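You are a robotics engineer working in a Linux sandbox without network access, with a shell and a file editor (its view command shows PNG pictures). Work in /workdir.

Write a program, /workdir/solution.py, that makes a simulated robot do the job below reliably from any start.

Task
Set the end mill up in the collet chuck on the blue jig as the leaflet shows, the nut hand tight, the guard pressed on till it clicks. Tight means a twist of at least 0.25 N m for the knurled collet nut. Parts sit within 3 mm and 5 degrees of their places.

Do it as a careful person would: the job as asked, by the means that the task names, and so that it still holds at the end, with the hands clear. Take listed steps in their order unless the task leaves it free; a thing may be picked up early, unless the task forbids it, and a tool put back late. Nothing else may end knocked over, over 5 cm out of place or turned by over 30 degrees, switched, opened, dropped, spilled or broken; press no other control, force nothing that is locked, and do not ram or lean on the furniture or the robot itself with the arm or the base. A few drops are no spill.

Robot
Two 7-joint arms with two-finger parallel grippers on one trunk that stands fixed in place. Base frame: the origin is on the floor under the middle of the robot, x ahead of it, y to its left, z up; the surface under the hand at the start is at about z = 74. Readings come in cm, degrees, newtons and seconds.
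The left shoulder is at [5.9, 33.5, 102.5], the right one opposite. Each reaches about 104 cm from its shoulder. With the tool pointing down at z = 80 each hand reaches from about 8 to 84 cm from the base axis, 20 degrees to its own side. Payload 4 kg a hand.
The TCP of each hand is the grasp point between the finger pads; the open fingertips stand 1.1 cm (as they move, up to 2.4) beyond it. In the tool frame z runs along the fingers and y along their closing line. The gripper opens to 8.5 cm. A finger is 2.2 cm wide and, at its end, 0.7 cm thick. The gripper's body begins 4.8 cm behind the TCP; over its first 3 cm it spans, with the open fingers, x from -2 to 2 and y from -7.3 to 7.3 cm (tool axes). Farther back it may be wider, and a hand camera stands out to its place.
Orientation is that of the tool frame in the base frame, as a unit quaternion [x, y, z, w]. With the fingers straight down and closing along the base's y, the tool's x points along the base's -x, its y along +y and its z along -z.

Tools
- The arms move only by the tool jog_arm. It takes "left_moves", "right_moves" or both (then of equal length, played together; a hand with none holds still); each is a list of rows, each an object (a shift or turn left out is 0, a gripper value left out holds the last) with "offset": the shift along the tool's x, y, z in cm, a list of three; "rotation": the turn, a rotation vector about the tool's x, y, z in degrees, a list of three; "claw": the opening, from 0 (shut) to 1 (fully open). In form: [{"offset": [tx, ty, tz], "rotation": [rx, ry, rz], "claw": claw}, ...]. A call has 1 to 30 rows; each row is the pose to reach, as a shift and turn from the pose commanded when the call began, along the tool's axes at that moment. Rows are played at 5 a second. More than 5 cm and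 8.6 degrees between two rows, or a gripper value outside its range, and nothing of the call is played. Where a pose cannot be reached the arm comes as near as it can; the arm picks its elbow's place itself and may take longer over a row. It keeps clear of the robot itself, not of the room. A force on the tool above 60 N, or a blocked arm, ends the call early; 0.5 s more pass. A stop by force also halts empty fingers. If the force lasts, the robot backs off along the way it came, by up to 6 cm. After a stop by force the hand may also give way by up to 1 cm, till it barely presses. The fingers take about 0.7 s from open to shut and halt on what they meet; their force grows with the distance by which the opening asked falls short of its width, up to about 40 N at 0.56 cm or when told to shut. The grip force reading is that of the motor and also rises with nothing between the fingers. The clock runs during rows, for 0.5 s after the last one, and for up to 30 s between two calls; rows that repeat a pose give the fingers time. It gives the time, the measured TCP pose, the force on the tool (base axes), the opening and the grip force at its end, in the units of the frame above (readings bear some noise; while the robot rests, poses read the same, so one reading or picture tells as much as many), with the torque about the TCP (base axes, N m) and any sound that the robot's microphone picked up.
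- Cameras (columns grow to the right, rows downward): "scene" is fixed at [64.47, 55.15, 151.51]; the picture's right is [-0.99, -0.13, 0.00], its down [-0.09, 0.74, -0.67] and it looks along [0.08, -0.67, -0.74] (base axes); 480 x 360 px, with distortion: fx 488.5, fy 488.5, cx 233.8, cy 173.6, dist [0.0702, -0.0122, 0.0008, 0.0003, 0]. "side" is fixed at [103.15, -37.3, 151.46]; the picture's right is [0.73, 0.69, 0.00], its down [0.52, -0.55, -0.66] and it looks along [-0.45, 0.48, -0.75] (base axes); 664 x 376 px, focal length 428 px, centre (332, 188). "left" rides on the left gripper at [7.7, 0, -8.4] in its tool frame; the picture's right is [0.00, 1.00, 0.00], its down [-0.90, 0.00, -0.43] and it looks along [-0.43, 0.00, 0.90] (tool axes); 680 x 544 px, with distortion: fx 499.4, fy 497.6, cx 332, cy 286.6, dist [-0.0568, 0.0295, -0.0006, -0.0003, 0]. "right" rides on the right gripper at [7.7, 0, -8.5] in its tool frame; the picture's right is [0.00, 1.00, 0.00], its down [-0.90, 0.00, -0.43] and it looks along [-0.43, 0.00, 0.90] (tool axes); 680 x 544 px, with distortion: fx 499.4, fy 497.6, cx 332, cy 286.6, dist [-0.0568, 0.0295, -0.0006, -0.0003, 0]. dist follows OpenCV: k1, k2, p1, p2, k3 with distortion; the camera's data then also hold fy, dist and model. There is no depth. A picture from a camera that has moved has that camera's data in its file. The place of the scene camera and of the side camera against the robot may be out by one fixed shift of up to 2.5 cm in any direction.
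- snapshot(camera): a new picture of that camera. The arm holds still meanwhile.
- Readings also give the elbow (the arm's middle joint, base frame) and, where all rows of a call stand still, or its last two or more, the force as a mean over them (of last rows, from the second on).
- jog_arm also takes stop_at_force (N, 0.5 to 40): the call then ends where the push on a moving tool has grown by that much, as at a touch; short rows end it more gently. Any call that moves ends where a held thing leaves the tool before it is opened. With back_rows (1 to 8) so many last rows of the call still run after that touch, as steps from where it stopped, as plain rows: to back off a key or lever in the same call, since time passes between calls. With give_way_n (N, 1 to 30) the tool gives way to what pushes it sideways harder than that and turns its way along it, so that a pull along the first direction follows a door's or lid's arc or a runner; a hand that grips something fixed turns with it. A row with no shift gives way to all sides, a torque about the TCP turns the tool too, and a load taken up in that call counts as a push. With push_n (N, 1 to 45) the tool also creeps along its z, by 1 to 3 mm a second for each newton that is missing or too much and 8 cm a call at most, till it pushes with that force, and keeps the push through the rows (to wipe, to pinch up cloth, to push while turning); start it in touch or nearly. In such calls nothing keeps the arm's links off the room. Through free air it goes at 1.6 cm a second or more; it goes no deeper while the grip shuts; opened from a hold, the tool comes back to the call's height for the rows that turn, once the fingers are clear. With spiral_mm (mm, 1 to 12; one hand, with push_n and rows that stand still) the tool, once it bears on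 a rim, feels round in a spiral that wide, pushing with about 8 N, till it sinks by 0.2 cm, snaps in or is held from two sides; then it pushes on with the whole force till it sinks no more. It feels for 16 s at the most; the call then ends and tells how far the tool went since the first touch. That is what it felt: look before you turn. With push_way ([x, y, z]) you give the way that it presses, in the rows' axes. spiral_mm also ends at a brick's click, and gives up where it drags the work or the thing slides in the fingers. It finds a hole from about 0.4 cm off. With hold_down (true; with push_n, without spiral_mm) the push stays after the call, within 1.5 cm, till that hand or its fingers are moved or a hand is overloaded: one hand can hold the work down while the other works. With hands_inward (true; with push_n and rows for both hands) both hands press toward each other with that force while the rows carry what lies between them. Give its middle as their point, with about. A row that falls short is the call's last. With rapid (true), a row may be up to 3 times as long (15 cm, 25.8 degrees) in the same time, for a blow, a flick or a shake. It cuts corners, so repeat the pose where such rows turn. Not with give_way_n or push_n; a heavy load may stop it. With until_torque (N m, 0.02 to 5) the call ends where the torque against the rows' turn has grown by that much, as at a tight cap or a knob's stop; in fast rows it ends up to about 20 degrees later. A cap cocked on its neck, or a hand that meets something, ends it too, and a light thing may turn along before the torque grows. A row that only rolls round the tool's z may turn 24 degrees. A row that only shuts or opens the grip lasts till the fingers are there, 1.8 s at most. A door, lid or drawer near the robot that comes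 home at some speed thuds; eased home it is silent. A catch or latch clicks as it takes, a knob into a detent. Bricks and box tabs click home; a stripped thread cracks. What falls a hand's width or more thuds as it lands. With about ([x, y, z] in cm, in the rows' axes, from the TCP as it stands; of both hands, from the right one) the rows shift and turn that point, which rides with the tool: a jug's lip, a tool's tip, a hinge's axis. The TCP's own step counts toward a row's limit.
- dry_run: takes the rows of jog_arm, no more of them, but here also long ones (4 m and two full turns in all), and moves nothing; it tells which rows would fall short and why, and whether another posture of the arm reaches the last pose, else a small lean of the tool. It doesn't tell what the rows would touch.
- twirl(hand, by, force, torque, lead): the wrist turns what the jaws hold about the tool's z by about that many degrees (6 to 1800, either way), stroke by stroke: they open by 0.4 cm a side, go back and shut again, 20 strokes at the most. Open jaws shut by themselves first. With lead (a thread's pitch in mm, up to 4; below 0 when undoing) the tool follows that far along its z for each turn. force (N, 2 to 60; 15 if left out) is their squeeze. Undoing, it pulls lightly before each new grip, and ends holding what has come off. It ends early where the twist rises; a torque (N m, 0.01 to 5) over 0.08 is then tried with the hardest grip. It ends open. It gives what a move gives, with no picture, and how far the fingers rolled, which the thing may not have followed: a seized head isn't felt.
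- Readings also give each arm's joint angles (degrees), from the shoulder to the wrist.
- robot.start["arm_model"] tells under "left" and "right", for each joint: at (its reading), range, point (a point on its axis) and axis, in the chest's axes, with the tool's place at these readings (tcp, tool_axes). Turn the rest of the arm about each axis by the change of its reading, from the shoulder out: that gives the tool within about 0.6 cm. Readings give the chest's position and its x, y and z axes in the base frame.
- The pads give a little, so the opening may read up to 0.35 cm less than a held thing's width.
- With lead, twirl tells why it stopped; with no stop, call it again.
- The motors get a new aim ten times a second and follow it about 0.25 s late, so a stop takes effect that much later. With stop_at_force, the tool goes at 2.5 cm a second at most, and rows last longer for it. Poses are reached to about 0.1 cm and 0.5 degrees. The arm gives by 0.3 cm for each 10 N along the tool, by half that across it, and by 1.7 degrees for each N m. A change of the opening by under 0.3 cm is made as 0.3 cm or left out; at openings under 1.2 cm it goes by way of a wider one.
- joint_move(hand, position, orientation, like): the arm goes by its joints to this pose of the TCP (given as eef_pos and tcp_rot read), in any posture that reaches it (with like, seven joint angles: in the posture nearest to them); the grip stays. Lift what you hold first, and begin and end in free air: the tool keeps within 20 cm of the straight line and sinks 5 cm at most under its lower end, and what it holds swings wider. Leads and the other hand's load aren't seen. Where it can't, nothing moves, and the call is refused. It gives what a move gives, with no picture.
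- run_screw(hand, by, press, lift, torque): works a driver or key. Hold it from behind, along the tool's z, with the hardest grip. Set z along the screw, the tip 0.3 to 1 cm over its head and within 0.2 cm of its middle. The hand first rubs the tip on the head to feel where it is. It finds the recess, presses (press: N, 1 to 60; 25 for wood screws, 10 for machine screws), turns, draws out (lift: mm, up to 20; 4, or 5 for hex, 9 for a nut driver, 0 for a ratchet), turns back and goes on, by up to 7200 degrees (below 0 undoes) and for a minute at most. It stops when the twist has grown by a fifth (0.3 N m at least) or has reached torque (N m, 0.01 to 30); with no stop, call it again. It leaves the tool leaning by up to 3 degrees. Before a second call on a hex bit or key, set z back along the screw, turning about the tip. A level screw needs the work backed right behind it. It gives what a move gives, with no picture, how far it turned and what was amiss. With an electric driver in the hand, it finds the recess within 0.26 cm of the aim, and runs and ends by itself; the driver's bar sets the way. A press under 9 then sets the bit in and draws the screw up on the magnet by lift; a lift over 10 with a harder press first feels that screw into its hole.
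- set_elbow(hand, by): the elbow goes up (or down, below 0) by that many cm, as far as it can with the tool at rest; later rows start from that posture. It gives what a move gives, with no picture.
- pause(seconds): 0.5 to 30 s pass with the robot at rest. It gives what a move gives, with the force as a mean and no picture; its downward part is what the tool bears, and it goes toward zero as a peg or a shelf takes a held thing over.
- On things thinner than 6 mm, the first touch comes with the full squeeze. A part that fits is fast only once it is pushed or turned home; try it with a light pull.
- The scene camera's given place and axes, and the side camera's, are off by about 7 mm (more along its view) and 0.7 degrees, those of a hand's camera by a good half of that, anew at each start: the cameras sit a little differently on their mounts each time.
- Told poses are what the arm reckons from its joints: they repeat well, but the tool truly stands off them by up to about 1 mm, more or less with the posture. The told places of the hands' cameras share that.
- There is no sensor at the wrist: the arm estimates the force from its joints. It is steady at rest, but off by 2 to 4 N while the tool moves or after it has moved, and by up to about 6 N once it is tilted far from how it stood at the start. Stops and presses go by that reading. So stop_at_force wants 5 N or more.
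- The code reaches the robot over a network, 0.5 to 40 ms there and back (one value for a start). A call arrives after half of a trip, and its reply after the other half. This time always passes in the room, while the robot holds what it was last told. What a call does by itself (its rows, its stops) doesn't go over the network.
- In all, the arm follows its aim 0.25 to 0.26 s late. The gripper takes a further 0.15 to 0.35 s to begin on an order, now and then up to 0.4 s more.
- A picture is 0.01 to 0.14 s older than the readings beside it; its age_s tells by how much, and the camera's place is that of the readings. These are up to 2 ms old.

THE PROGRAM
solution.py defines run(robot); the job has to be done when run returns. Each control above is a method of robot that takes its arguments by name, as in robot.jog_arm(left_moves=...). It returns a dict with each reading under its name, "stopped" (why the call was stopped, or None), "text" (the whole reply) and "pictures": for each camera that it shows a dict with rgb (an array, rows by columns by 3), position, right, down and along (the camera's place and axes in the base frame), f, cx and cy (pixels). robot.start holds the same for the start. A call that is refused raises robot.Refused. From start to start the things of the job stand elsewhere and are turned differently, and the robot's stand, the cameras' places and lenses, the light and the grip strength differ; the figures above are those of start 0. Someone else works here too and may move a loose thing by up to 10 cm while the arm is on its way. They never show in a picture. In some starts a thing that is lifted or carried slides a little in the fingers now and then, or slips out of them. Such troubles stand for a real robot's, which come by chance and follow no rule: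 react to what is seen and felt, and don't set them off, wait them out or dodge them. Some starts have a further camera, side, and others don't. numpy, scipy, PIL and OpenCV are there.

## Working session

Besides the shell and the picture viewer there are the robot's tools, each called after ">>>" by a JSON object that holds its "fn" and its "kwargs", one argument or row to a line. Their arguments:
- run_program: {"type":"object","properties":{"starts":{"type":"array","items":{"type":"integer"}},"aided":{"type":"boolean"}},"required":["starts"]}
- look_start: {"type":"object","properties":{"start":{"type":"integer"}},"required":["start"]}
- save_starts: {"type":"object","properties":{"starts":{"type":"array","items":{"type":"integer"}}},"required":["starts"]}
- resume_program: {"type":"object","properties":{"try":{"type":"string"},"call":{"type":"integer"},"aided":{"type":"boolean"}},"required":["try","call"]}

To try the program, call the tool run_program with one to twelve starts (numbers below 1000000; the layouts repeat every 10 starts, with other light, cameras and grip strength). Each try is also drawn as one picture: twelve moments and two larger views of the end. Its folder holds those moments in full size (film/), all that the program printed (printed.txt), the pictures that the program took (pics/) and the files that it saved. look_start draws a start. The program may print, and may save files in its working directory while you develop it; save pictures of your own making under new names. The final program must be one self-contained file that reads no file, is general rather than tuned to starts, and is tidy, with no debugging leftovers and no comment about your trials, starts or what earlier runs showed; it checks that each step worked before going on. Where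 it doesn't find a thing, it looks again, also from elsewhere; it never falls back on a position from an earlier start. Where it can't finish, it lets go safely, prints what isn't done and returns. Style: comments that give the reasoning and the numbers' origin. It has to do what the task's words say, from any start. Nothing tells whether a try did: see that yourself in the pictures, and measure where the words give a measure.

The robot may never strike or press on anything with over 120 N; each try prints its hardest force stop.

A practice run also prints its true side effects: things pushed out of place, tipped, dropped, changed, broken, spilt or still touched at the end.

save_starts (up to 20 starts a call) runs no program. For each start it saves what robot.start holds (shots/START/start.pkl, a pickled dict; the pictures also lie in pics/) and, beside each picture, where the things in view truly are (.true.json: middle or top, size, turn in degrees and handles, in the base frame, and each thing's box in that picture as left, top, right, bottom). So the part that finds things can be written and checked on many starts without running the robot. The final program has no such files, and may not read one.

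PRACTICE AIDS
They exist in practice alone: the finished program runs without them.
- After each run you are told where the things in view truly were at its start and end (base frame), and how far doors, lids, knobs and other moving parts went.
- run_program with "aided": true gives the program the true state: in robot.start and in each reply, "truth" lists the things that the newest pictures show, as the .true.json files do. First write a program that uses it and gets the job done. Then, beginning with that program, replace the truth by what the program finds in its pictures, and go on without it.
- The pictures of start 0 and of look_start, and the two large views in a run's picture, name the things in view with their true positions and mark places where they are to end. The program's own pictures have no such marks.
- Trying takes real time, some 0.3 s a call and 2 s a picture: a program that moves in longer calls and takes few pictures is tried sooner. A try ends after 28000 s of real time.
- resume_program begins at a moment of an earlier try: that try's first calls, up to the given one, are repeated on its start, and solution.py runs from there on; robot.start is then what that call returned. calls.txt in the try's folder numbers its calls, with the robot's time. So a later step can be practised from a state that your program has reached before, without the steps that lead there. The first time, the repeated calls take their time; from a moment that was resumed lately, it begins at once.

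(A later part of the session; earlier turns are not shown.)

```bash
cd /workdir && cat build.sh && wc -l src/*.py
```

```text
#!/bin/bash
# ./build.sh            final program;  ./build.sh dev [experiment.py]   with logging hook
cd /workdir
cat src/*.py > lib.py
if [ "$1" = dev ]; then cat lib.py $2 dev/hook.py > solution.py; else grep -v -E '^ *note\(|# DEV$' lib.py > solution.py; fi
python3 -m py_compile solution.py && wc -l solution.py
  114 src/10_head.py
  141 src/20_shapes.py
   65 src/30_things.py
  380 src/40_vision.py
  212 src/50_arm.py
  691 src/60_job.py
 1603 total
```

```bash
cd /workdir && cat src/10_head.py src/20_shapes.py src/30_things.py
```

```text
"""Sets an end mill up in the collet chuck on the blue jig.

Lengths are in cm, angles in degrees, forces in N; poses are 4 x 4 matrices.
"""
import contextlib
import copy
import functools
import itertools
import re
from collections import Counter, namedtuple

import cv2
import numpy as np
from scipy.ndimage import map_coordinates
from scipy.spatial.transform import Rotation

UP = np.array([0.0, 0.0, 1.0])
TABLE = 74.0                    # height of the table top, as the task gives it
TABLE_FRONT = 48.5              # x of its near edge


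class Trouble(Exception):
    """A step did not work out; the message says how."""


# --------------------------------------------------------------------------- poses

def frame(place=(0, 0, 0), axes=np.eye(3)):
    pose = np.eye(4)
    pose[:3, :3], pose[:3, 3] = axes, place
    return pose


def rotation(vector):
    return Rotation.from_rotvec(vector, degrees=True).as_matrix()


def turn_of(axes):
    """The rotation vector of a rotation matrix."""
    return Rotation.from_matrix(axes).as_rotvec(degrees=True)


def unit(vector):
    return vector / (np.linalg.norm(vector, axis=-1, keepdims=True) + 1e-12)


def apply(pose, points):
    return np.asarray(points, float) @ pose[:3, :3].T + pose[:3, 3]


def inverse(pose):
    return frame(-pose[:3, :3].T @ pose[:3, 3], pose[:3, :3].T)


def shifted(pose, by):
    return frame(pose[:3, 3] + by, pose[:3, :3])


def turned(pose, vector, pivot):
    """The pose, turned by a rotation vector about a point (both in the base frame)."""
    turn = rotation(vector)
    return frame(pivot + turn @ (pose[:3, 3] - pivot), turn @ pose[:3, :3])


def between(first, last, share):
    """The pose that far along the straight way from one pose to another."""
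    turn = turn_of(last[:3, :3] @ first[:3, :3].T)
    return frame(first[:3, 3] + share * (last[:3, 3] - first[:3, 3]),
                 rotation(share * turn) @ first[:3, :3])


def apart(first, last):
    """Distance and angle between two poses."""
    step = inverse(first) @ last
    return np.linalg.norm(step[:3, 3]), np.linalg.norm(turn_of(step[:3, :3]))


def swing_to(start, goal):
    """The shortest rotation vector that takes one direction into another."""
    normal = np.cross(start, goal)
    return unit(normal) * np.degrees(np.arctan2(np.linalg.norm(normal), np.dot(start, goal)))


def level(heading):
    return np.array([np.cos(np.radians(heading)), np.sin(np.radians(heading)), 0.0])


def heading_of(vector):
    return np.degrees(np.arctan2(vector[1], vector[0]))


def wrap(angle, period=360):
    return (angle + period / 2) % period - period / 2


def tool_axes(heading, tilt, under=False):
    """Fingers leaning by tilt from straight down toward heading, closing line level, camera on top or under."""
    z = np.sin(np.radians(tilt)) * level(heading) - np.cos(np.radians(tilt)) * UP
    y = level(heading + (90 if under else -90))
    return np.column_stack([np.cross(y, z), y, z])


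def steps(reach, step):
    """Even steps from -reach to reach, through zero."""
    return step * np.arange(-round(reach / step), round(reach / step) + 1)


def grid(*spans):
    """All sums of steps along some directions; a span is (direction, reach, step)."""
    shifts = np.zeros((1, 3))
    for direction, reach, step in spans:
        shifts = (shifts[:, None] + np.outer(steps(reach, step), direction)).reshape(-1, 3)
    return shifts


# --------------------------------------------------------------------------- shapes

class Box:
    def __init__(self, low, high):
        low, high = np.minimum(low, high), np.maximum(low, high)
        self.middle, self.half = (low + high) / 2, (high - low) / 2
        self.radius = np.linalg.norm(self.half)

    def distance(self, points):
        """Signed distance from the surface, negative inside."""
        beyond = np.abs(points - self.middle) - self.half
        return np.linalg.norm(np.maximum(beyond, 0), axis=-1) + np.minimum(beyond.max(-1), 0)

    def skin(self, spacing):
        """Points all over the surface."""
        lines = [np.linspace(-h, h, int(np.ceil(2 * h / spacing)) + 1) for h in self.half]
        points = np.stack(np.meshgrid(*lines), -1).reshape(-1, 3) + self.middle
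        return points[self.distance(points) > -1e-6]


class Turned:
    """A body of revolution about z. The outside and the bore are lists of (z, radius), z rising."""

    def __init__(self, outside, bore=((0, -9),)):
        self.outside, self.bore = np.array(outside, float).T, np.array(bore, float).T
        self.low, self.high = self.outside[0, [0, -1]]
        self.middle = UP * (self.low + self.high) / 2
        self.radius = np.hypot((self.high - self.low) / 2, self.outside[1].max())

    def distance(self, points):
        r, z = np.hypot(points[..., 0], points[..., 1]), points[..., 2]
        across = np.maximum(r - np.interp(z, *self.outside), np.interp(z, *self.bore) - r)
        along = np.maximum(self.low - z, z - self.high)
        return np.hypot(np.maximum(across, 0), np.maximum(along, 0)) + np.minimum(np.maximum(across, along), 0)

    def skin(self, spacing):
        heights = np.linspace(self.low, self.high, int(np.ceil((self.high - self.low) / spacing)) + 1)
        return np.vstack([circle(z, np.interp(z, *self.outside), spacing)[0] for z in heights])


class Slotted(Turned):
    """The holder: its flange has a slot on either side along x, 1.61 wide and down to 1.63 from the axis."""

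    def distance(self, points):
        in_slot = np.minimum(0.805 - abs(points[..., 1]), abs(points[..., 0]) - 1.63)
        return np.maximum(super().distance(points), in_slot)


def circle(z, radius, spacing, middle=(0, 0)):
    """Points on a level circle, and the step from each to the next."""
    count = max(12, int(2 * np.pi * radius / spacing))
    around = np.exp(2j * np.pi * np.arange(count) / count)
    points, onward = complex(*middle) + radius * around, radius * around * 2j * np.pi / count
    return np.c_[points.real, points.imag, np.full(count, z)], np.c_[onward.real, onward.imag, np.zeros(count)]


def line(start, end, spacing):
    start, end = np.array(start, float), np.array(end, float)
    count = max(2, int(np.linalg.norm(end - start) / spacing))
    onward = np.tile((end - start) / count, (count, 1))
    return start + onward * (np.arange(count)[:, None] + 0.5), onward


def rectangle(x, y, z):
    """The four sides of a level rectangle with these half sizes."""
    corners = [(x, y, z), (-x, y, z), (-x, -y, z), (x, -y, z)]
    return list(zip(corners, corners[1:] + corners[:1]))


class Shape:
    """What a thing fills (solids) and the edges that a picture shows of it.

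    rings are (z, radius) or (z, radius, x, y); flanks are (z0, r0, z1, r1), stretches of a round
    side whose outline depends on where it is seen from; lines are pairs of end points.
    """

    def __init__(self, solids, rings=(), flanks=(), lines=(), spacing=0.15):
        self.solids, self.flanks, self.spacing = solids, flanks, spacing
        self.edges = [circle(ring[0], ring[1], spacing, ring[2:] or (0, 0)) for ring in rings]
        self.edges += [line(*ends, spacing) for ends in lines]

    def middle(self):
        return (self.skin.min(0) + self.skin.max(0)) / 2

    def radius(self):
        return np.linalg.norm(self.skin - self.middle, axis=1).max()

    def skin(self):
        """Points all over the surface, closer together on the smaller solids."""
        return np.vstack([solid.skin(min(0.3 + solid.radius / 10, 1.5)) for solid in self.solids])

    def outline(self, eye):
        """Points on the edges as seen from eye (in the shape's frame), and the step along each."""
        edges, away = list(self.edges), np.hypot(eye[0], eye[1])
        for z0, r0, z1, r1 in self.flanks:
            # The line of sight grazes the cone where the cone's radius, carried on to the eye's
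            # height, is the eye's distance from the axis times the cosine of the angle round it.
            cosine = (r0 + (r1 - r0) * (eye[2] - z0) / (z1 - z0)) / max(away, 1e-6)
            for side in (-1, 1) if abs(cosine) < 1 else ():
                outward = level(heading_of(eye) + side * np.degrees(np.arccos(cosine)))
                edges.append(line(r0 * outward + z0 * UP, r1 * outward + z1 * UP, self.spacing))
        points, onward = (np.vstack(column) for column in zip(*edges))
        on_body = np.min([solid.distance(points) for solid in self.solids], 0) < 0.1     # slots cut rings short
        return points[on_body], onward[on_body]


Body = namedtuple("Body", "shape pose")


def hidden(points, eye, bodies):
    """Which of the points the bodies hide from eye."""
    ways = unit(eye - points)
    lengths = np.linalg.norm(eye - points, axis=1) - 2      # a camera's own housing hides nothing
    covered = np.zeros(len(points), bool)
    for shape, pose in bodies:
        starts, local_ways = apply(inverse(pose), points), ways @ pose[:3, :3]
        for solid in shape.solids:
            # Only the stretch of each ray within the solid's bounding ball is sampled.
            nearest = ((solid.middle - starts) * local_ways).sum(1)
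            chord = solid.radius ** 2 - ((solid.middle - starts) ** 2).sum(1) + nearest ** 2
            half = np.sqrt(np.maximum(chord, 0))
            first, last = np.maximum(nearest - half, 0.05), np.minimum(nearest + half, lengths)
            rays = np.flatnonzero((last > first) & ~covered)
            along = first[rays, None] + np.outer((last - first)[rays], np.linspace(0, 1, 28) ** 1.5)
            samples = starts[rays, None] + along[..., None] * local_ways[rays, None]
            covered[rays] = solid.distance(samples).min(1, initial=1) < -0.03
    return covered


def distances(points, bodies):
    """How far each point is from the nearest of the bodies; negative inside one."""
    nearest = np.full(len(points), np.inf)
    for shape, pose in bodies:
        local = apply(inverse(pose), points)
        nearest = np.min([nearest, *(solid.distance(local) for solid in shape.solids)], 0)
    return nearest



# --------------------------------------------------------------------------- the things
# All sizes are measured from pictures. The jig and the racks have their origin in the middle of
# their foot, the parts in the middle of the end that is on top in the chuck.

SCREWS = list(itertools.product((-3.2, 3.2), (-4.8, 4.8)))
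JIG = Shape([Box((-4.47, -5.97, 0), (4.47, 5.97, 1.08)), Turned([(1.1, 3.2), (8.76, 3.2)], [(0, 1.7)]),
             *(Box((-0.7, 1.8 * side, 8.8), (0.7, 3.1 * side, 9.8)) for side in (-1, 1)),       # the keys
             *(Box((x - 0.3, y - 0.3, 1), (x + 0.3, y + 0.3, 1.57)) for x, y in SCREWS)],
            rings=[(8.76, 3.2), (8.76, 1.7)] + [(1.575, 0.2, x, y) for x, y in SCREWS],
            flanks=[(1.5, 3.2, 8.6, 3.2)], lines=rectangle(4.476, 5.972, 1.08))
STAND = Shape([Box((-5, -5, 0), (5, 5, 0.8)), Turned([(0.8, 2.5), (8.8, 2.5)], [(0, 1.6)])],
              flanks=[(1, 2.5, 8.7, 2.5)], lines=rectangle(5, 5, 0.8), spacing=0.25)
BLOCK = Shape([Box((-8.5, -2.5, 0), (8.5, 2.5, 2.6))], lines=rectangle(8.5, 2.5, 2.6), spacing=0.25)

SLOTS = [ends for x, y in itertools.product((-1, 1), (-0.805, 0.805)) for ends in (
    [(1.62 * x, y, -3.2), (2.15 * x, y, -3.2)], [(1.62 * x, y, -3.2), (1.62 * x, 0, -3.2)],
    [(1.62 * x, y, -3.2), (1.62 * x, y, -5.18)],
    [(2.15 * x, y, -3.2), (2.15 * x, y, -3.8)], [(2.15 * x, y, -4.6), (2.15 * x, y, -5.18)])]
HOLDER = Shape([Turned([(-3.2, 1.45), (-0.1, 1.5), (0, 1.38)], [(-0.2, 1.02), (0, 1.16)]),      # nose
                Slotted([(-5.18, 2.29), (-3.2, 2.29)]),                                         # flange
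                Turned([(-10.4, 0.86), (-5.18, 1.6)]), Turned([(-12.3, 0.4), (-10.4, 0.4)])],   # taper, stud
               rings=[(0, 1.38), (0, 1.16), (-0.2, 1.02), (-1.6, 1.5), (-3.2, 2.29), (-5.18, 2.29), (-10.4, 0.86)],
               flanks=[(-3.1, 1.45, -0.1, 1.5), (-10.2, 0.885, -5.2, 1.6), (-11.6, 0.4, -10.5, 0.4)],
               lines=SLOTS, spacing=0.1)
COLLET = Shape([Turned([(-3.8, 0.9), (-3.6, 1), (-0.2, 1), (0, 0.9)],                            # both ends are alike
                       [(-3.8, 0.63), (-3.67, 0.52), (-0.13, 0.52), (0, 0.63)])],
               rings=[(0, 0.9), (0, 0.63), (-0.13, 0.52), (-3.67, 0.52), (-3.8, 0.63), (-3.8, 0.9)],
               flanks=[(-3.6, 1, -0.2, 1)], spacing=0.08)
MILL = Shape([Turned([(-8.9, 0.5), (0, 0.5)])], rings=[(0, 0.5), (-8.9, 0.48)],
             flanks=[(-8.8, 0.5, -3.4, 0.5), (-3.4, 0.47, -0.1, 0.47)], spacing=0.08)
NUT = Shape([Turned([(-2.6, 2.07), (-0.4, 2.07), (0, 1.78)], [(-0.4, 1.58), (-0.39, 0.71)])],
            rings=[(0, 1.78), (0, 0.71), (-0.4, 2.07), (-2.6, 2.07), (-2.6, 1.6)],
            flanks=[(-2.5, 2.09, -0.5, 2.09)], spacing=0.12)
GUARD = Shape([Turned([(-3.6, 0.9), (-0.2, 0.9), (0, 0.76)], [(-3.6, 0.72), (-3.4, 0.52), (-0.41, 0.52), (-0.4, -9)])],
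              rings=[(0, 0.76), (-0.2, 0.9), (-3.6, 0.9), (-3.4, 0.52)], flanks=[(-3.5, 0.9, -0.2, 0.9)], spacing=0.08)

# A hand's camera in the tool frame, as told; its axes are its right, its down and the way it looks.
CAMERA = frame((7.69, 0, -8.475), rotation([0, -25.47, 0]) @ rotation([0, 0, 90]))


def finger_reach(gap):
    """How far the fingertips stand beyond the TCP: they ride on links 5.7 long."""
    return np.sqrt(5.73 ** 2 - (gap / 2 - 0.46) ** 2) - 3.21


@functools.lru_cache(maxsize=None)
def hand_shape(gap):
    """A hand at an opening (rounded by the caller), with the edges of its pads that its camera sees."""
    tip, half, lines = finger_reach(gap), gap / 2, []
    solids = [Turned([(-36, 4.7), (-13.5, 4.7), (-13.4, 4.2), (-8.5, 4.2)]),           # wrist and body
              Box((-3.5, -4, -8.5), (3.5, 4, -6.5)),
              Box((6, -2.2, -8.6), (10, 2.2, -12.5)), Box((-7.3, -2.2, -7.8), (0, 2.2, -12))]   # cameras
    for side in (-1, 1):
        face, strip, back = side * half, side * (half + 0.13), side * (half + 0.64)
        solids += [Box((-1.1, face, tip - 0.4), (1.1, back, tip - 3.8)),
                   Box((-0.7, face, tip), (0.7, back, tip - 0.4)),                      # the corners are rounded
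                   Box((-0.7, back, tip - 0.8), (0.7, side * (half + 1.4), tip - 3.8)),
                   Box((-1.5, back, tip - 3.8), (1.5, side * (half + 3.1), tip - 5.8)),
                   Box((-2, side * 0.7, tip - 5.8), (2, side * max(half + 3.1, 6.5), -9))]
        lines += [((1.11, y, tip - 3.7), (1.11, y, tip - 0.6)) for y in (strip, back)]
        lines += [((1.11, strip, tip - 3.8), (1.11, back, tip - 3.8)), ((-0.5, face, tip), (0.5, face, tip)),
                  ((-1.11, face, tip - 2.6), (-1.11, face, tip - 0.6)), ((0.8, face, tip + 0.05), (0.8, back, tip + 0.05))]
    return Shape(solids, lines=lines, spacing=0.1)
```

```bash
cd /workdir && cat src/40_vision.py src/50_arm.py
```

```text
# --------------------------------------------------------------------------- seeing

class View:
    """One picture, freed of distortion, with its camera's pose and the hands that stand in it."""

    def __init__(self, picture, side, hands):
        self.lens = np.array([[picture["f"], 0, picture["cx"]],
                              [0, picture.get("fy", picture["f"]), picture["cy"]], [0, 0, 1.0]])
        rgb = np.asarray(picture["rgb"], np.float32)
        self.size = np.array(rgb.shape[1::-1])
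        maps = cv2.initUndistortRectifyMap(self.lens, np.array(picture.get("dist", np.zeros(5)), float),
                                           None, self.lens, rgb.shape[1::-1], cv2.CV_32FC1)
        self.rgb = np.clip(cv2.remap(rgb, *maps, cv2.INTER_CUBIC, borderMode=cv2.BORDER_REPLICATE), 0, 255)
        axes = np.column_stack([picture["right"], picture["down"], picture["along"]])
        self.told = frame(picture["position"], Rotation.from_matrix(axes).as_matrix())
        self.pose, self.side = self.told, side
        # The camera's reading is finer than the tool's, so the own hand is placed from it.
        self.hands = [Body(hands[0].shape, self.told @ inverse(CAMERA)), hands[1]]

        # Edges as the colour structure tensor: its trace is the squared contrast, and the complex
        # number (xx - yy) + 2i xy carries twice the edge's direction. Neither depends on which side
        # is the brighter one, which on shiny metal changes with the view.
        smooth = cv2.GaussianBlur(np.sqrt(self.rgb + 20), (0, 0), 1.0)
        dy, dx = np.gradient(smooth, axis=(0, 1))
        self.contrast = (dx * dx + dy * dy).sum(2)
        self.doubled = ((dx + 1j * dy) ** 2).sum(2).astype(np.complex64)
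        # The median stands for the camera's grain and the wood's figure; an edge has to beat both.
        self.edginess = self.doubled / (self.contrast + 9 * np.median(self.contrast))

    def project(self, points, pose=None):
        """Pixels of points of the base frame, as complex numbers: column + i row."""
        local = apply(inverse(self.pose if pose is None else pose), points) @ self.lens.T
        return (local[..., 0] + 1j * local[..., 1]) / np.maximum(local[..., 2], 0.1)

    def point_at(self, pixels, height):
        """Where the rays through these pixels reach a height."""
        pixels = np.asarray(pixels)
        rays = np.stack([pixels.real, pixels.imag, np.ones(pixels.shape)], -1)
        rays = rays @ (self.pose[:3, :3] @ np.linalg.inv(self.lens)).T
        return self.pose[:3, 3] + rays * ((height - self.pose[2, 3]) / rays[..., 2:])

    def contains(self, pixels, margin=4):
        return ((pixels.real > margin) & (pixels.real < self.size[0] - margin - 1)
                & (pixels.imag > margin) & (pixels.imag < self.size[1] - margin - 1))

    def outline(self, body, others):
        """The body's visible edge points (base frame), their normals and their lengths in the picture."""
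        eye = self.pose[:3, 3]
        points, onward = body.shape.outline(apply(inverse(body.pose), eye))
        points, onward = apply(body.pose, points), onward @ body.pose[:3, :3].T
        seen = self.contains(self.project(points)) & (points[:, 2] > TABLE - 0.3)
        seen[seen] = ~hidden(points[seen], eye, [body, *others, *self.hands])
        points, onward = points[seen], onward[seen]
        along = self.project(points + onward / 2) - self.project(points - onward / 2)
        # Rings seen edge-on cover each other; a square of 3 pixels holds 5 pixels of outline at most.
        _, square = np.unique(np.round(self.project(points) / 3), return_inverse=True)
        crowding = np.maximum(np.bincount(square, abs(along)) / 5, 1)[square]
        return points, 1j * along / (abs(along) + 1e-9), abs(along) / crowding

    def agreement(self, pixels, normals):
        """1 where a clear edge with that normal runs through the pixel, 0 on plain ground, -1 across an edge."""
        columns = np.clip(np.rint(pixels.real).astype(int), 0, self.size[0] - 1)
        rows = np.clip(np.rint(pixels.imag).astype(int), 0, self.size[1] - 1)
        return (self.edginess[rows, columns] * np.conj(normals) ** 2).real * self.contains(pixels, 1)

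    def without(self, bodies):
        """A copy in which the hands, the outlines of these bodies and all that is tall of them are rubbed out."""
        coarse = np.add.outer(1j * np.arange(3, self.size[1], 6), np.arange(3, self.size[0], 6))
        known = hidden(self.point_at(coarse.ravel(), TABLE + 2.8), self.pose[:3, 3], self.hands + bodies)
        known = cv2.resize(known.reshape(coarse.shape).astype(np.uint8), tuple(self.size))
        for body in bodies:
            pixels = self.project(self.outline(body, bodies)[0])
            known[pixels.imag.astype(int), pixels.real.astype(int)] = 1
        view = copy.copy(self)
        view.edginess = self.edginess * (cv2.dilate(known, np.ones((5, 5), np.uint8)) == 0)
        return view

    def matches(self, body, others, reach):
        """Pairs each outline point with the nearest clear edge within reach pixels along its normal."""
        points, normals, lengths = self.outline(body, others)
        offsets = steps(reach + 0.5, 0.5)
        probes = self.project(points)[:, None] + normals[:, None] * offsets
        where = [probes.imag, probes.real]
        strength = np.sqrt(np.maximum(0, map_coordinates(self.contrast, where, order=1) + (
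            map_coordinates(self.doubled, where, order=1) * np.conj(normals[:, None]) ** 2).real))
        before, here, after = strength[:, :-2], strength[:, 1:-1], strength[:, 2:]
        merit = np.maximum(self.agreement(probes[:, 1:-1], normals[:, None]), 0) * (here >= before) * (here > after)
        best = np.arange(len(points)), (merit * np.exp(-(offsets[1:-1] / reach) ** 2)).argmax(1)
        peak = 0.25 * (before - after)[best] / np.minimum((before - 2 * here + after)[best], -1e-9)
        found = probes[:, 1:-1][best] + normals * np.clip(peak, -0.5, 0.5)
        return Matches(apply(inverse(body.pose), points), found, normals, merit[best] ** 2 * lengths / 3)


class Matches(namedtuple("Matches", "points pixels normals weights")):
    def misses(self, view, pose, camera=None):
        """How many pixels the outline of a body at this pose lies off the edges found."""
        return ((view.project(apply(pose, self.points), camera) - self.pixels) * np.conj(self.normals)).real


def settle(misses, weights, change, stiffness):
    """Gauss-Newton on the misses, with a pull of the unknowns toward zero.

    Misses well over 0.7 px lose their weight (Cauchy), so a wrongly paired edge hardly counts.
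    """
    nudges = 1e-3 * np.eye(len(change))
    off = misses(change)
    slopes = np.array([misses(change + nudge) - off for nudge in nudges]) * 1e3
    for softness in (4, 2, 1, 0.7, 0.7, 0.7):
        pull = slopes * weights / (1 + (off / softness) ** 2)
        change = change - np.linalg.solve(pull @ slopes.T + stiffness * np.eye(len(change)),
                                          pull @ off + stiffness * change)
        off = misses(change)
    return change


def scores(views, body, others, shifts=np.zeros((1, 3))):
    """The mean agreement along the body's outline in the views, for each shift of the body."""
    total, length = np.zeros(len(shifts)), 30.0     # the head start keeps scraps of outline from scoring
    for view in views:
        points, normals, lengths = view.outline(body, others)
        total += view.agreement(view.project(points + shifts[:, None]), normals) @ lengths
        length += lengths.sum()
    return total / length


def search(views, shape, poses, shifts, others):
    """The best of the poses, each tried at all the shifts, and its score."""
    table = np.array([scores(views, Body(shape, pose), others, shifts) for pose in poses])
    which, shift = np.unravel_index(table.argmax(), table.shape)
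    return shifted(poses[which], shifts[shift]), table.max()


def refine(views, body, others, slack, about=None):
    """Fits the body's pose to the edges next to its outline; gives the pose and its score.

    slack: how far the body may be expected to shift along and turn about three axes: those of
    the frame about, else those of the base frame through the body's origin.
    """
    start, slack = body.pose, np.array(slack, float)
    about = frame(start[:3, 3]) if about is None else about

    def posed(change):
        change = change * slack
        return about @ frame(change[:3], rotation(change[3:])) @ inverse(about) @ start

    change = np.zeros(6)
    for reach in (4, 3, 2):
        pairs = [view.matches(Body(body.shape, posed(change)), others, reach) for view in views]
        change = settle(lambda x: np.concatenate([found.misses(view, posed(x)) for view, found in zip(views, pairs)]),
                        np.concatenate([found.weights for found in pairs]), change, 1)
    return posed(change), scores(views, Body(body.shape, posed(change)), others)[0]


def fit_on_table(views, body, others, reach=0.5):
    """The best fit of a thing that rests on the table, within reach of where it is thought to be."""
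    middle = apply(body.pose, body.shape.middle)
    step = np.degrees(0.12 / body.shape.radius)
    poses = [turned(body.pose, turn * UP, middle) for turn in steps(2 * step, step)]
    pose, _ = search(views, body.shape, poses, grid((level(0), reach, 0.1), (level(90), reach, 0.1)), others)
    return refine(views, Body(body.shape, pose), others, [0.3, 0.3, 0.05, 0.01, 0.01, 3], frame(middle))


def sweep(view, shape, rest, period, others, count, place=(0, 0), reach=np.inf):
    """Looks over the table, or over what is within reach of a place, for a thing; gives the likeliest poses.

    rest is its pose on the table at the origin; period is the turn after which it looks the same.
    Its outline from above is slid over a plan of the picture's edges, at each heading in turn.
    """
    points, onward = shape.outline(apply(inverse(rest), 200 * UP))
    points, onward = apply(rest, points), onward @ rest[:3, :3].T @ [1, 1j, 0]
    seen = ~hidden(points, 200 * UP, [Body(shape, rest)])
    height = np.median(points[seen, 2])
    seen &= abs(points[:, 2] - height) < 1.2            # edges at other heights shift with the view
    points, onward = points[seen] @ [1, 1j, 0], onward[seen]

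    step = max(0.12, shape.radius / 35)
    plan = np.add.outer(1j * np.arange(-30, 30, step), np.arange(-27, 27, step)) + view.pose[:3, 3] @ [1, 1j, 0]
    pixels = view.project(np.stack([plan.real, plan.imag, np.full(plan.shape, height)], -1))
    along_y, along_x = np.gradient(pixels)
    blur = 0.4 * np.median(abs(along_x))
    edges = view.without(others).edginess
    edges = sum(factor * cv2.remap(cv2.GaussianBlur(half, (0, 0), blur), pixels.real.astype(np.float32),
                                   pixels.imag.astype(np.float32), cv2.INTER_LINEAR)
                for factor, half in ((1, edges.real), (1j, edges.imag)))
    slope = np.conj(np.sqrt(edges))                     # the edges' directions, from the picture into the plan
    edges = abs(edges) * np.exp(2j * np.angle((slope * along_x).real + 1j * (slope * along_y).real))
    edges = (edges * (plan.real > TABLE_FRONT)).astype(np.complex64)

    half = int(abs(points).max() / step) + 2
    best, best_heading = np.zeros(plan.shape), np.zeros(plan.shape)
    for heading in np.arange(0, period, np.degrees(2 / half)):
        turn = np.exp(1j * np.radians(heading))
        cells = np.rint(points * turn / step) + half * (1 + 1j)
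        stencil = np.zeros((2 * half + 1,) * 2, np.complex64)
        np.add.at(stencil, (cells.imag.astype(int), cells.real.astype(int)), (1j * turn * onward) ** 2 / (abs(onward) + 1e-9))
        stencil /= np.maximum(abs(stencil) / step, 1)   # rings seen edge-on cover each other; they count once
        total = cv2.filter2D(edges.real, -1, stencil.real) + cv2.filter2D(edges.imag, -1, stencil.imag)
        best_heading[total > best] = heading
        best = np.maximum(best, total)

    poses = []
    best[abs(plan - complex(*place)) > reach] = 0
    while len(poses) < count and best.any():
        cell = np.unravel_index(best.argmax(), best.shape)
        poses.append(frame((plan[cell].real, plan[cell].imag, 0), rotation(best_heading[cell] * UP)) @ rest)
        best[abs(plan - plan[cell]) < 0.6 * shape.radius] = 0
    return poses


def credible(view, shape, fits, others):
    """The fits (pose, score) that can be true, the best first.

    A scrap at the picture's rim fits any corner, and two things can't be in one place, but for
    an end that dips into one of the block's holes.
    """
    def possible(skin):
        return (view.contains(view.project(skin)).mean() > 0.85 and skin[:, 2].min() > TABLE - 0.35
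                and (distances(skin, others) < -0.25).mean() < 0.15)

    return sorted((fit for fit in fits if possible(apply(fit[0], shape.skin))), key=lambda fit: -fit[1])


def resting(shape, tilt):
    """The pose of a shape on the table, its middle over the origin and its axis tilted from upright toward x."""
    axes = rotation([0, tilt, 0])
    return frame(np.r_[-(axes @ shape.middle)[:2], TABLE - (shape.skin @ axes[2]).min()], axes)


def flipped(shape, pose):
    """The pose with the ends changed round."""
    return turned(pose, 180 * pose[:3, 1], apply(pose, shape.middle))


def respin(view, shape, pose, others, reach=90):
    """The holder's pose, turned about its axis so that its slots fit; the other parts are round.

    The view has to be from above: from the side, a shift of 0.1 cm looks like a turn of 3 degrees.
    """
    if shape is not HOLDER:
        return pose
    spun, _ = search([view], shape, [pose @ frame(axes=rotation(spin * UP)) for spin in steps(reach, 2)], grid(), others)
    spun, _ = refine([view], Body(shape, spun), others, [0.1, 0.1, 0.02, 0.01, 0.01, 3], spun)
    return pose @ frame(axes=rotation(turn_of(pose[:3, :3].T @ spun[:3, :3]) * UP))


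def fit_standing(views, shape, place, reach, others):
    """The fits within reach of a place of a part that stands on either end: on the table, a plate or the block."""
    feet = grid((level(0), reach, 0.15), (level(90), reach, 0.15)) + np.r_[place, TABLE]
    for height in (0.8, 1.08, 2.6):                 # felt for a little under their tops, which are known to 0.15 cm
        feet[distances(feet * (1, 1, 0) + (TABLE + 0.85 * height) * UP, others) < 0, 2] = TABLE + height
    feet = feet[distances(feet + UP, others) > 0.4] - np.r_[place, TABLE]
    if not len(feet):
        return []
    bare = [view.without(others) for view in views]
    poses = [search(bare, shape, [shifted(resting(shape, tilt), np.r_[place, 0])], feet, [])[0] for tilt in (0, 180)]
    return [fit_on_table(views, Body(shape, pose), others, 0.1) for pose in poses]


def fit_propped(views, shape, poses, shifts, others):
    """The best fit of a part that leans on something: coarsely among the poses and shifts, then finely."""
    pose, _ = search(views, shape, poses, shifts, others)
< truncated lines 263-311 >
...np.linspace(-3, -0.3, 40), UP)))
        along = pixels[-1] - pixels[0]
        square, slanting = (view.agreement(pixels, along / abs(along) * turn) for turn in (1, 1j ** 0.5))
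        bands.append(np.median(square + np.hypot(square, slanting)) / 2)
        lengths.append(abs(along))
    return np.average(bands, weights=lengths)


def register(view, body, others):
    """Shifts the view, with its hand, till a body whose pose is known lies on its edges in it.

    That takes out what the arm reckons wrongly in this posture, some 0.1 cm.
    """
    start, change = view.pose, np.zeros(3)
    for reach in (4, 2):
        found = view.matches(body, others, reach)
        change = settle(lambda x: found.misses(view, body.pose, shifted(start, 0.1 * x)), found.weights, change, 2)
        view.pose = shifted(start, 0.1 * change)
    view.hands[0] = Body(view.hands[0].shape, shifted(view.hands[0].pose, 0.1 * change))
    return view


def calibrate(views, jig):
    """Fits the jig's pose and each camera's seat on its hand to views that show the jig.

    A camera sits off its told place by the same amount in all views. Its own fingers, close by,
    give its place; the jig, which stands still while it is seen from all sides, gives its aim.
    Returns the jig's pose and the seats by side.
    """
    sides = sorted({view.side for view in views})
    # The unknowns in units of their spread: the jig's place and heading; per camera 0.5 cm and
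    # 0.5 degrees; per view 0.06 cm for what the arm reckons wrongly in that posture.
    spread = np.r_[1, 1, 0.3, 3, np.full(6 * len(sides), 0.5), np.full(3 * len(views), 0.06)]

    def unpack(change):
        placing, seats, errors = np.split(change * spread, [4, 4 + 6 * len(sides)])
        mounts = {side: frame(shift, rotation(turn)) for side, (shift, turn) in zip(sides, seats.reshape(-1, 2, 3))}
        return shifted(turned(jig, placing[3] * UP, jig[:3, 3]), placing[:3]), mounts, errors.reshape(-1, 3)

    def misses(change):
        pose, mounts, errors = unpack(change)
        return np.concatenate([found.misses(view, seen, view.told @ mounts[view.side])
                               for view, error, pair in zip(views, errors, pairs)
                               for found, seen in zip(pair, (shifted(pose, -error), view.hands[0].pose))])

    def shift_to(view, body, reach, step):
        """How far from its pose, within reach cm, the body shows in the view; and its score there."""
        right, down, along = view.pose[:3, :3].T
        poses = [shifted(body.pose, depth * along) for depth in steps(reach, 3 * step)]
        pose, score = search([view], body.shape, poses, grid((right, reach, step), (down, reach, step)), [])
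        return pose[:3, 3] - body.pose[:3, 3], score

    change = np.zeros(len(spread))
    for number, side in enumerate(sides):
        tries = [(view, *shift_to(view, view.hands[0], 1.3, 0.05)) for view in views if view.side == side]
        view, shift, _ = max(tries, key=lambda found: found[2])
        change[4 + 6 * number:][:3] = -shift @ view.pose[:3, :3] / 0.5
    for reach in (1.8, 0.2, 0):
        pose, mounts, errors = unpack(change)
        pairs = []
        for view, error in zip(views, errors):
            view.pose = view.told @ mounts[view.side]
            seen = shifted(pose, -error)
            seen = shifted(seen, shift_to(view, Body(JIG, seen), reach, 0.1)[0])
            pairs.append([view.matches(body, [], 3) for body in (Body(JIG, seen), view.hands[0])])
        change = settle(misses, np.concatenate([found.weights for pair in pairs for found in pair]), change, 2)
    pose, mounts, errors = unpack(change)
    for view, error in zip(views, errors):
        view.pose = shifted(view.told @ mounts[view.side], error)
    return pose, mounts

# --------------------------------------------------------------------------- the arms

OPEN = 8.5


def viewpoint(target, distance, axes):
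    """The tool pose with these axes at which the hand's camera looks at target from that distance."""
    return frame(target - axes @ apply(CAMERA, (0, 0, distance)), axes)


class Arm:
    def __init__(self, rig, side):
        self.rig, self.side = rig, side
        self.outward = 1 if side == "left" else -1      # the sign of y on this arm's side
        self.mount = np.eye(4)                          # how the camera sits off its told place
        model = rig.reading["arm_model"][side]
        points = np.array(model["point"], float)
        self.shoulder = points[1] + rig.reading["chest position"]
        self.limits = np.array(model["range"], float)
        self.signs = np.array([-self.outward, 1, self.outward, 1, self.outward, 1, self.outward])
        self.upper, self.fore, self.hand = np.linalg.norm(
            np.diff([points[1], points[3], points[5], model["tcp"]], axis=0), axis=1)

    def read(self, name):
        return np.array(self.rig.reading[f"{self.side}_{name}"], float)

    @property
    def pose(self):
        return frame(self.read("eef_pos"), Rotation.from_quat(self.read("tcp_rot")).as_matrix())

    @property
    def gap(self):
        return float(self.read("finger_gap"))

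    @property
    def body(self):
        return Body(hand_shape(round(self.gap, 2)), self.pose)

    @property
    def other(self):
        return self.rig.right if self is self.rig.left else self.rig.left

    def postures(self, pose):
        """Sets of joint angles that reach a tool pose, and how awkward each is (inf: not to be taken).

        With all joints at zero the arm points straight up, the tool's x backward, and the axes are
        z y z y z y z; the arms' angles are mirror images. So shoulder and wrist are Euler angles,
        and the elbow is free on a circle about the line between them. The wrist stays bent the
        way it is at the start: turning it over swings the tool wide.
        """
        wrist = pose[:3, 3] - self.hand * pose[:3, 2] - self.shoulder
        span = np.linalg.norm(wrist)
        cosine = (span ** 2 - self.upper ** 2 - self.fore ** 2) / (2 * self.upper * self.fore)
        if abs(cosine) > 0.96:                          # all but stretched, or folded
            return np.full((1, 7), np.nan), np.full(1, np.inf)
        bend, way = np.degrees(np.arccos(cosine)), wrist / span
        along = (span ** 2 + self.upper ** 2 - self.fore ** 2) / (2 * span)
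        swivel = np.arange(-10, 100, 5.0)               # from elbow on top to elbow out at the side
        top = unit(UP - way[2] * way) * np.sqrt(self.upper ** 2 - along ** 2)
        elbows = along * way + Rotation.from_rotvec(np.outer(-self.outward * swivel, way), degrees=True).apply(top)
        z, y = unit(elbows), unit(np.cross(elbows, wrist))
        upper = Rotation.from_matrix(np.stack([np.cross(y, z), y, z], -1))
        hand = (upper * Rotation.from_euler("y", bend, degrees=True)).inv() * Rotation.from_matrix(
            pose[:3, :3] * [-1, -1, 1])
        angles = self.signs * np.c_[upper.as_euler("ZYZ", degrees=True), np.full(len(swivel), bend),
                                    hand.as_euler("ZYZ", degrees=True)]
        room = np.minimum(angles - self.limits[:, 0], self.limits[:, 1] - angles).min(1)
        sideways = self.outward * (elbows[:, 1] + self.shoulder[1])
        cost = (((swivel - 30) / 30) ** 2 + (angles[:, 4] / 120) ** 2
                + (np.maximum(35 - angles[:, 5], 0) / 12) ** 2      # a straight wrist jams
                + (max(32 - bend, 0) / 8) ** 2                      # a straight elbow leaves no reach to spare
                + (np.maximum(30 - room, 0) / 12) ** 2)
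        # A wall stands at the table's end, so the elbows stay as far in as they are at the start.
        cost[(room < 6) | (sideways > 44) | (sideways < 20)] = np.inf
        return angles, cost

    def strain(self, pose):
        return self.postures(pose)[1].min()

    def reached(self, joints):
        """The tool pose at these joint angles, within about a cm."""
        angles = joints * self.signs
        upper = Rotation.from_euler("ZYZ", angles[:3], degrees=True).as_matrix()
        fore = upper @ rotation([0, angles[3], 0])
        hand = fore @ Rotation.from_euler("ZYZ", angles[4:], degrees=True).as_matrix()
        return frame(self.shoulder + self.upper * upper[:, 2] + self.fore * fore[:, 2] + self.hand * hand[:, 2],
                     hand * [-1, -1, 1])

    def route(self, start, goal, joints, skin, obstacles, straight):
        """The lowest clear way up from start, across, and down to goal, or None.

        Across is a straight line or else an even turn of all joints. Gives the two upper corners
        and the joints at the second.
        """
        shares = np.linspace(0, 1, 15)
        for height in np.arange(min(start[2, 3], goal[2, 3]), TABLE + 42, 1.5):
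            first, last = (shifted(end, max(height - end[2, 3], 0) * UP) for end in (start, goal))
            angles, _ = self.postures(first)
            leaving = angles[abs(angles - joints).sum(1).argmin()] if height > start[2, 3] else joints
            angles, cost = self.postures(last)
            # The elbow stays about where it is on the way down, so its place has to suit the goal too.
            cost = cost + (abs(angles - leaving).max(1) / 100) ** 2 + np.minimum(self.postures(goal)[1], 30)
            if not np.isfinite(cost).any():
                continue
            arriving = angles[cost.argmin()]
            way = [between(first, last, share) for share in shares]
            if not straight:
                direct, way = way, [self.reached(leaving + share * (arriving - leaving)) for share in shares]
                # joint_move refuses ways that sink 5 cm or stray 20 cm.
                if (min(pose[2, 3] for pose in way) < min(first[2, 3], last[2, 3]) - 3.5
                        or max(apart(*pair)[0] for pair in zip(way, direct)) > 17):
                    continue
            if distances(np.vstack([apply(pose, skin) for pose in way]), obstacles).min() > (1.5 if straight else 4):
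                return first, last, arriving
        return None

    def ways(self, goal, skin, obstacles, loaded):
        """The clear ways to a pose, the simplest first; each is a list of legs (stop, straight, route)."""
        def through(stops, straight):
            pose, joints, legs = self.pose, self.read("joint angles"), []
            for stop in stops:
                route = self.route(pose, stop, joints, skin, obstacles, straight)
                if route is None:
                    return
                pose, joints = stop, route[2]
                legs.append((stop, straight, route))
            yield legs

        # Jogs go straight but let the elbow drift, so they serve for carrying and for short ways.
        distance, angle = apart(self.pose, goal)
        if angle < 70 and loaded or angle < 15 and distance < 12:
            yield from through([goal], True)
        # Large turns of the hand are made at a hub: high up and near the shoulder.
        hub = np.array([56, 22 * self.outward, TABLE + 36])
        over, under = (frame(hub, tool_axes(-15 * self.outward, 20, under)) for under in (False, True))
        for before, after in (([], []), ([frame(hub, self.pose[:3, :3])], [frame(hub, goal[:3, :3])])):
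            for stops in ([], [over], [under], [over, under], [under, over]):
                yield from through([*before, *stops, *after, goal], False)
        yield from through([goal], True)

    def travel(self, goal, obstacles, load=None):
        """Takes the hand, with a load (a Body in the tool frame), over the obstacles to a pose; tells whether it got there."""
        skin = hand_shape(round(self.gap, 1)).skin
        if load is not None:
            skin = np.vstack([skin, apply(load.pose, load.shape.skin)])
        for legs in self.ways(goal, skin, obstacles, load is not None):
            with contextlib.suppress(Trouble):                  # refused: then it is the next way
                return all(self.follow(*leg) for leg in legs) and apart(self.pose, goal)[0] < 0.6
        return False

    def follow(self, stop, straight, route):
        first, last, joints = route
        if not self.arrive(first):
            return False
        if straight:
            return self.arrive(last) and self.arrive(stop)
        reply = self.rig.call("joint_move", hand=self.side, position=last[:3, 3].tolist(), like=joints.tolist(),
                              orientation=Rotation.from_matrix(last[:3, :3]).as_quat().tolist())
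        return not reply["stopped"] and self.arrive(stop)

    def arrive(self, pose):
        """Goes straight to a pose unless it is there already; tells whether it got there."""
        distance, angle = apart(self.pose, pose)
        return distance < 0.25 and angle < 1.5 or not self.move(pose)["stopped"]

    def play(self, poses, gaps=None, **options):
        """One jog through absolute poses."""
        rows = []
        for pose, gap in zip(poses, gaps or itertools.repeat(None)):
            step = inverse(self.pose) @ pose
            rows.append({"offset": step[:3, 3].tolist(), "rotation": turn_of(step[:3, :3]).tolist()})
            if gap is not None:
                rows[-1]["claw"] = float(np.clip(gap / OPEN, 0, 1))
        return self.rig.call("jog_arm", **{f"{self.side}_moves": rows}, **options)

    def move(self, pose, step=3.0, gap=None, **options):
        """Goes straight to a pose in rows of step cm; gives the reply of the last call."""
        while True:
            distance, angle = apart(self.pose, pose)
            count = int(max(distance / step, angle / 7)) + 1
            poses = [between(self.pose, pose, (row + 1) / count) for row in range(min(count, 30))]
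            reply = self.play(poses, [gap] * len(poses), **options)
            if count <= 30 or reply["stopped"] or apart(self.pose, poses[-1])[0] > 1:
                return reply

    def open(self, gap):
        return self.rig.call("jog_arm", **{f"{self.side}_moves": [{"claw": float(np.clip(gap / OPEN, 0, 1))}] * 3})

    def look(self):
        picture = self.rig.robot.snapshot(camera=self.side)["pictures"][self.side]
        view = View(picture, self.side, [self.body, self.other.body])
        view.pose = view.told @ self.mount
        return view


class Rig:
    """The robot with its latest readings."""

    def __init__(self, robot):
        self.robot, self.reading = robot, robot.start
        self.arms = self.left, self.right = Arm(self, "left"), Arm(self, "right")
        self.clicks = 0                                 # how many the microphone has picked up

    def call(self, name, **arguments):
        try:
            self.reading = getattr(self.robot, name)(**arguments)
        except self.robot.Refused as refusal:
            raise Trouble(f"{name} was refused ({refusal})") from refusal
        self.clicks += bool(re.search("heard.*(snap|click)", self.reading["text"]))
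        return self.reading
```

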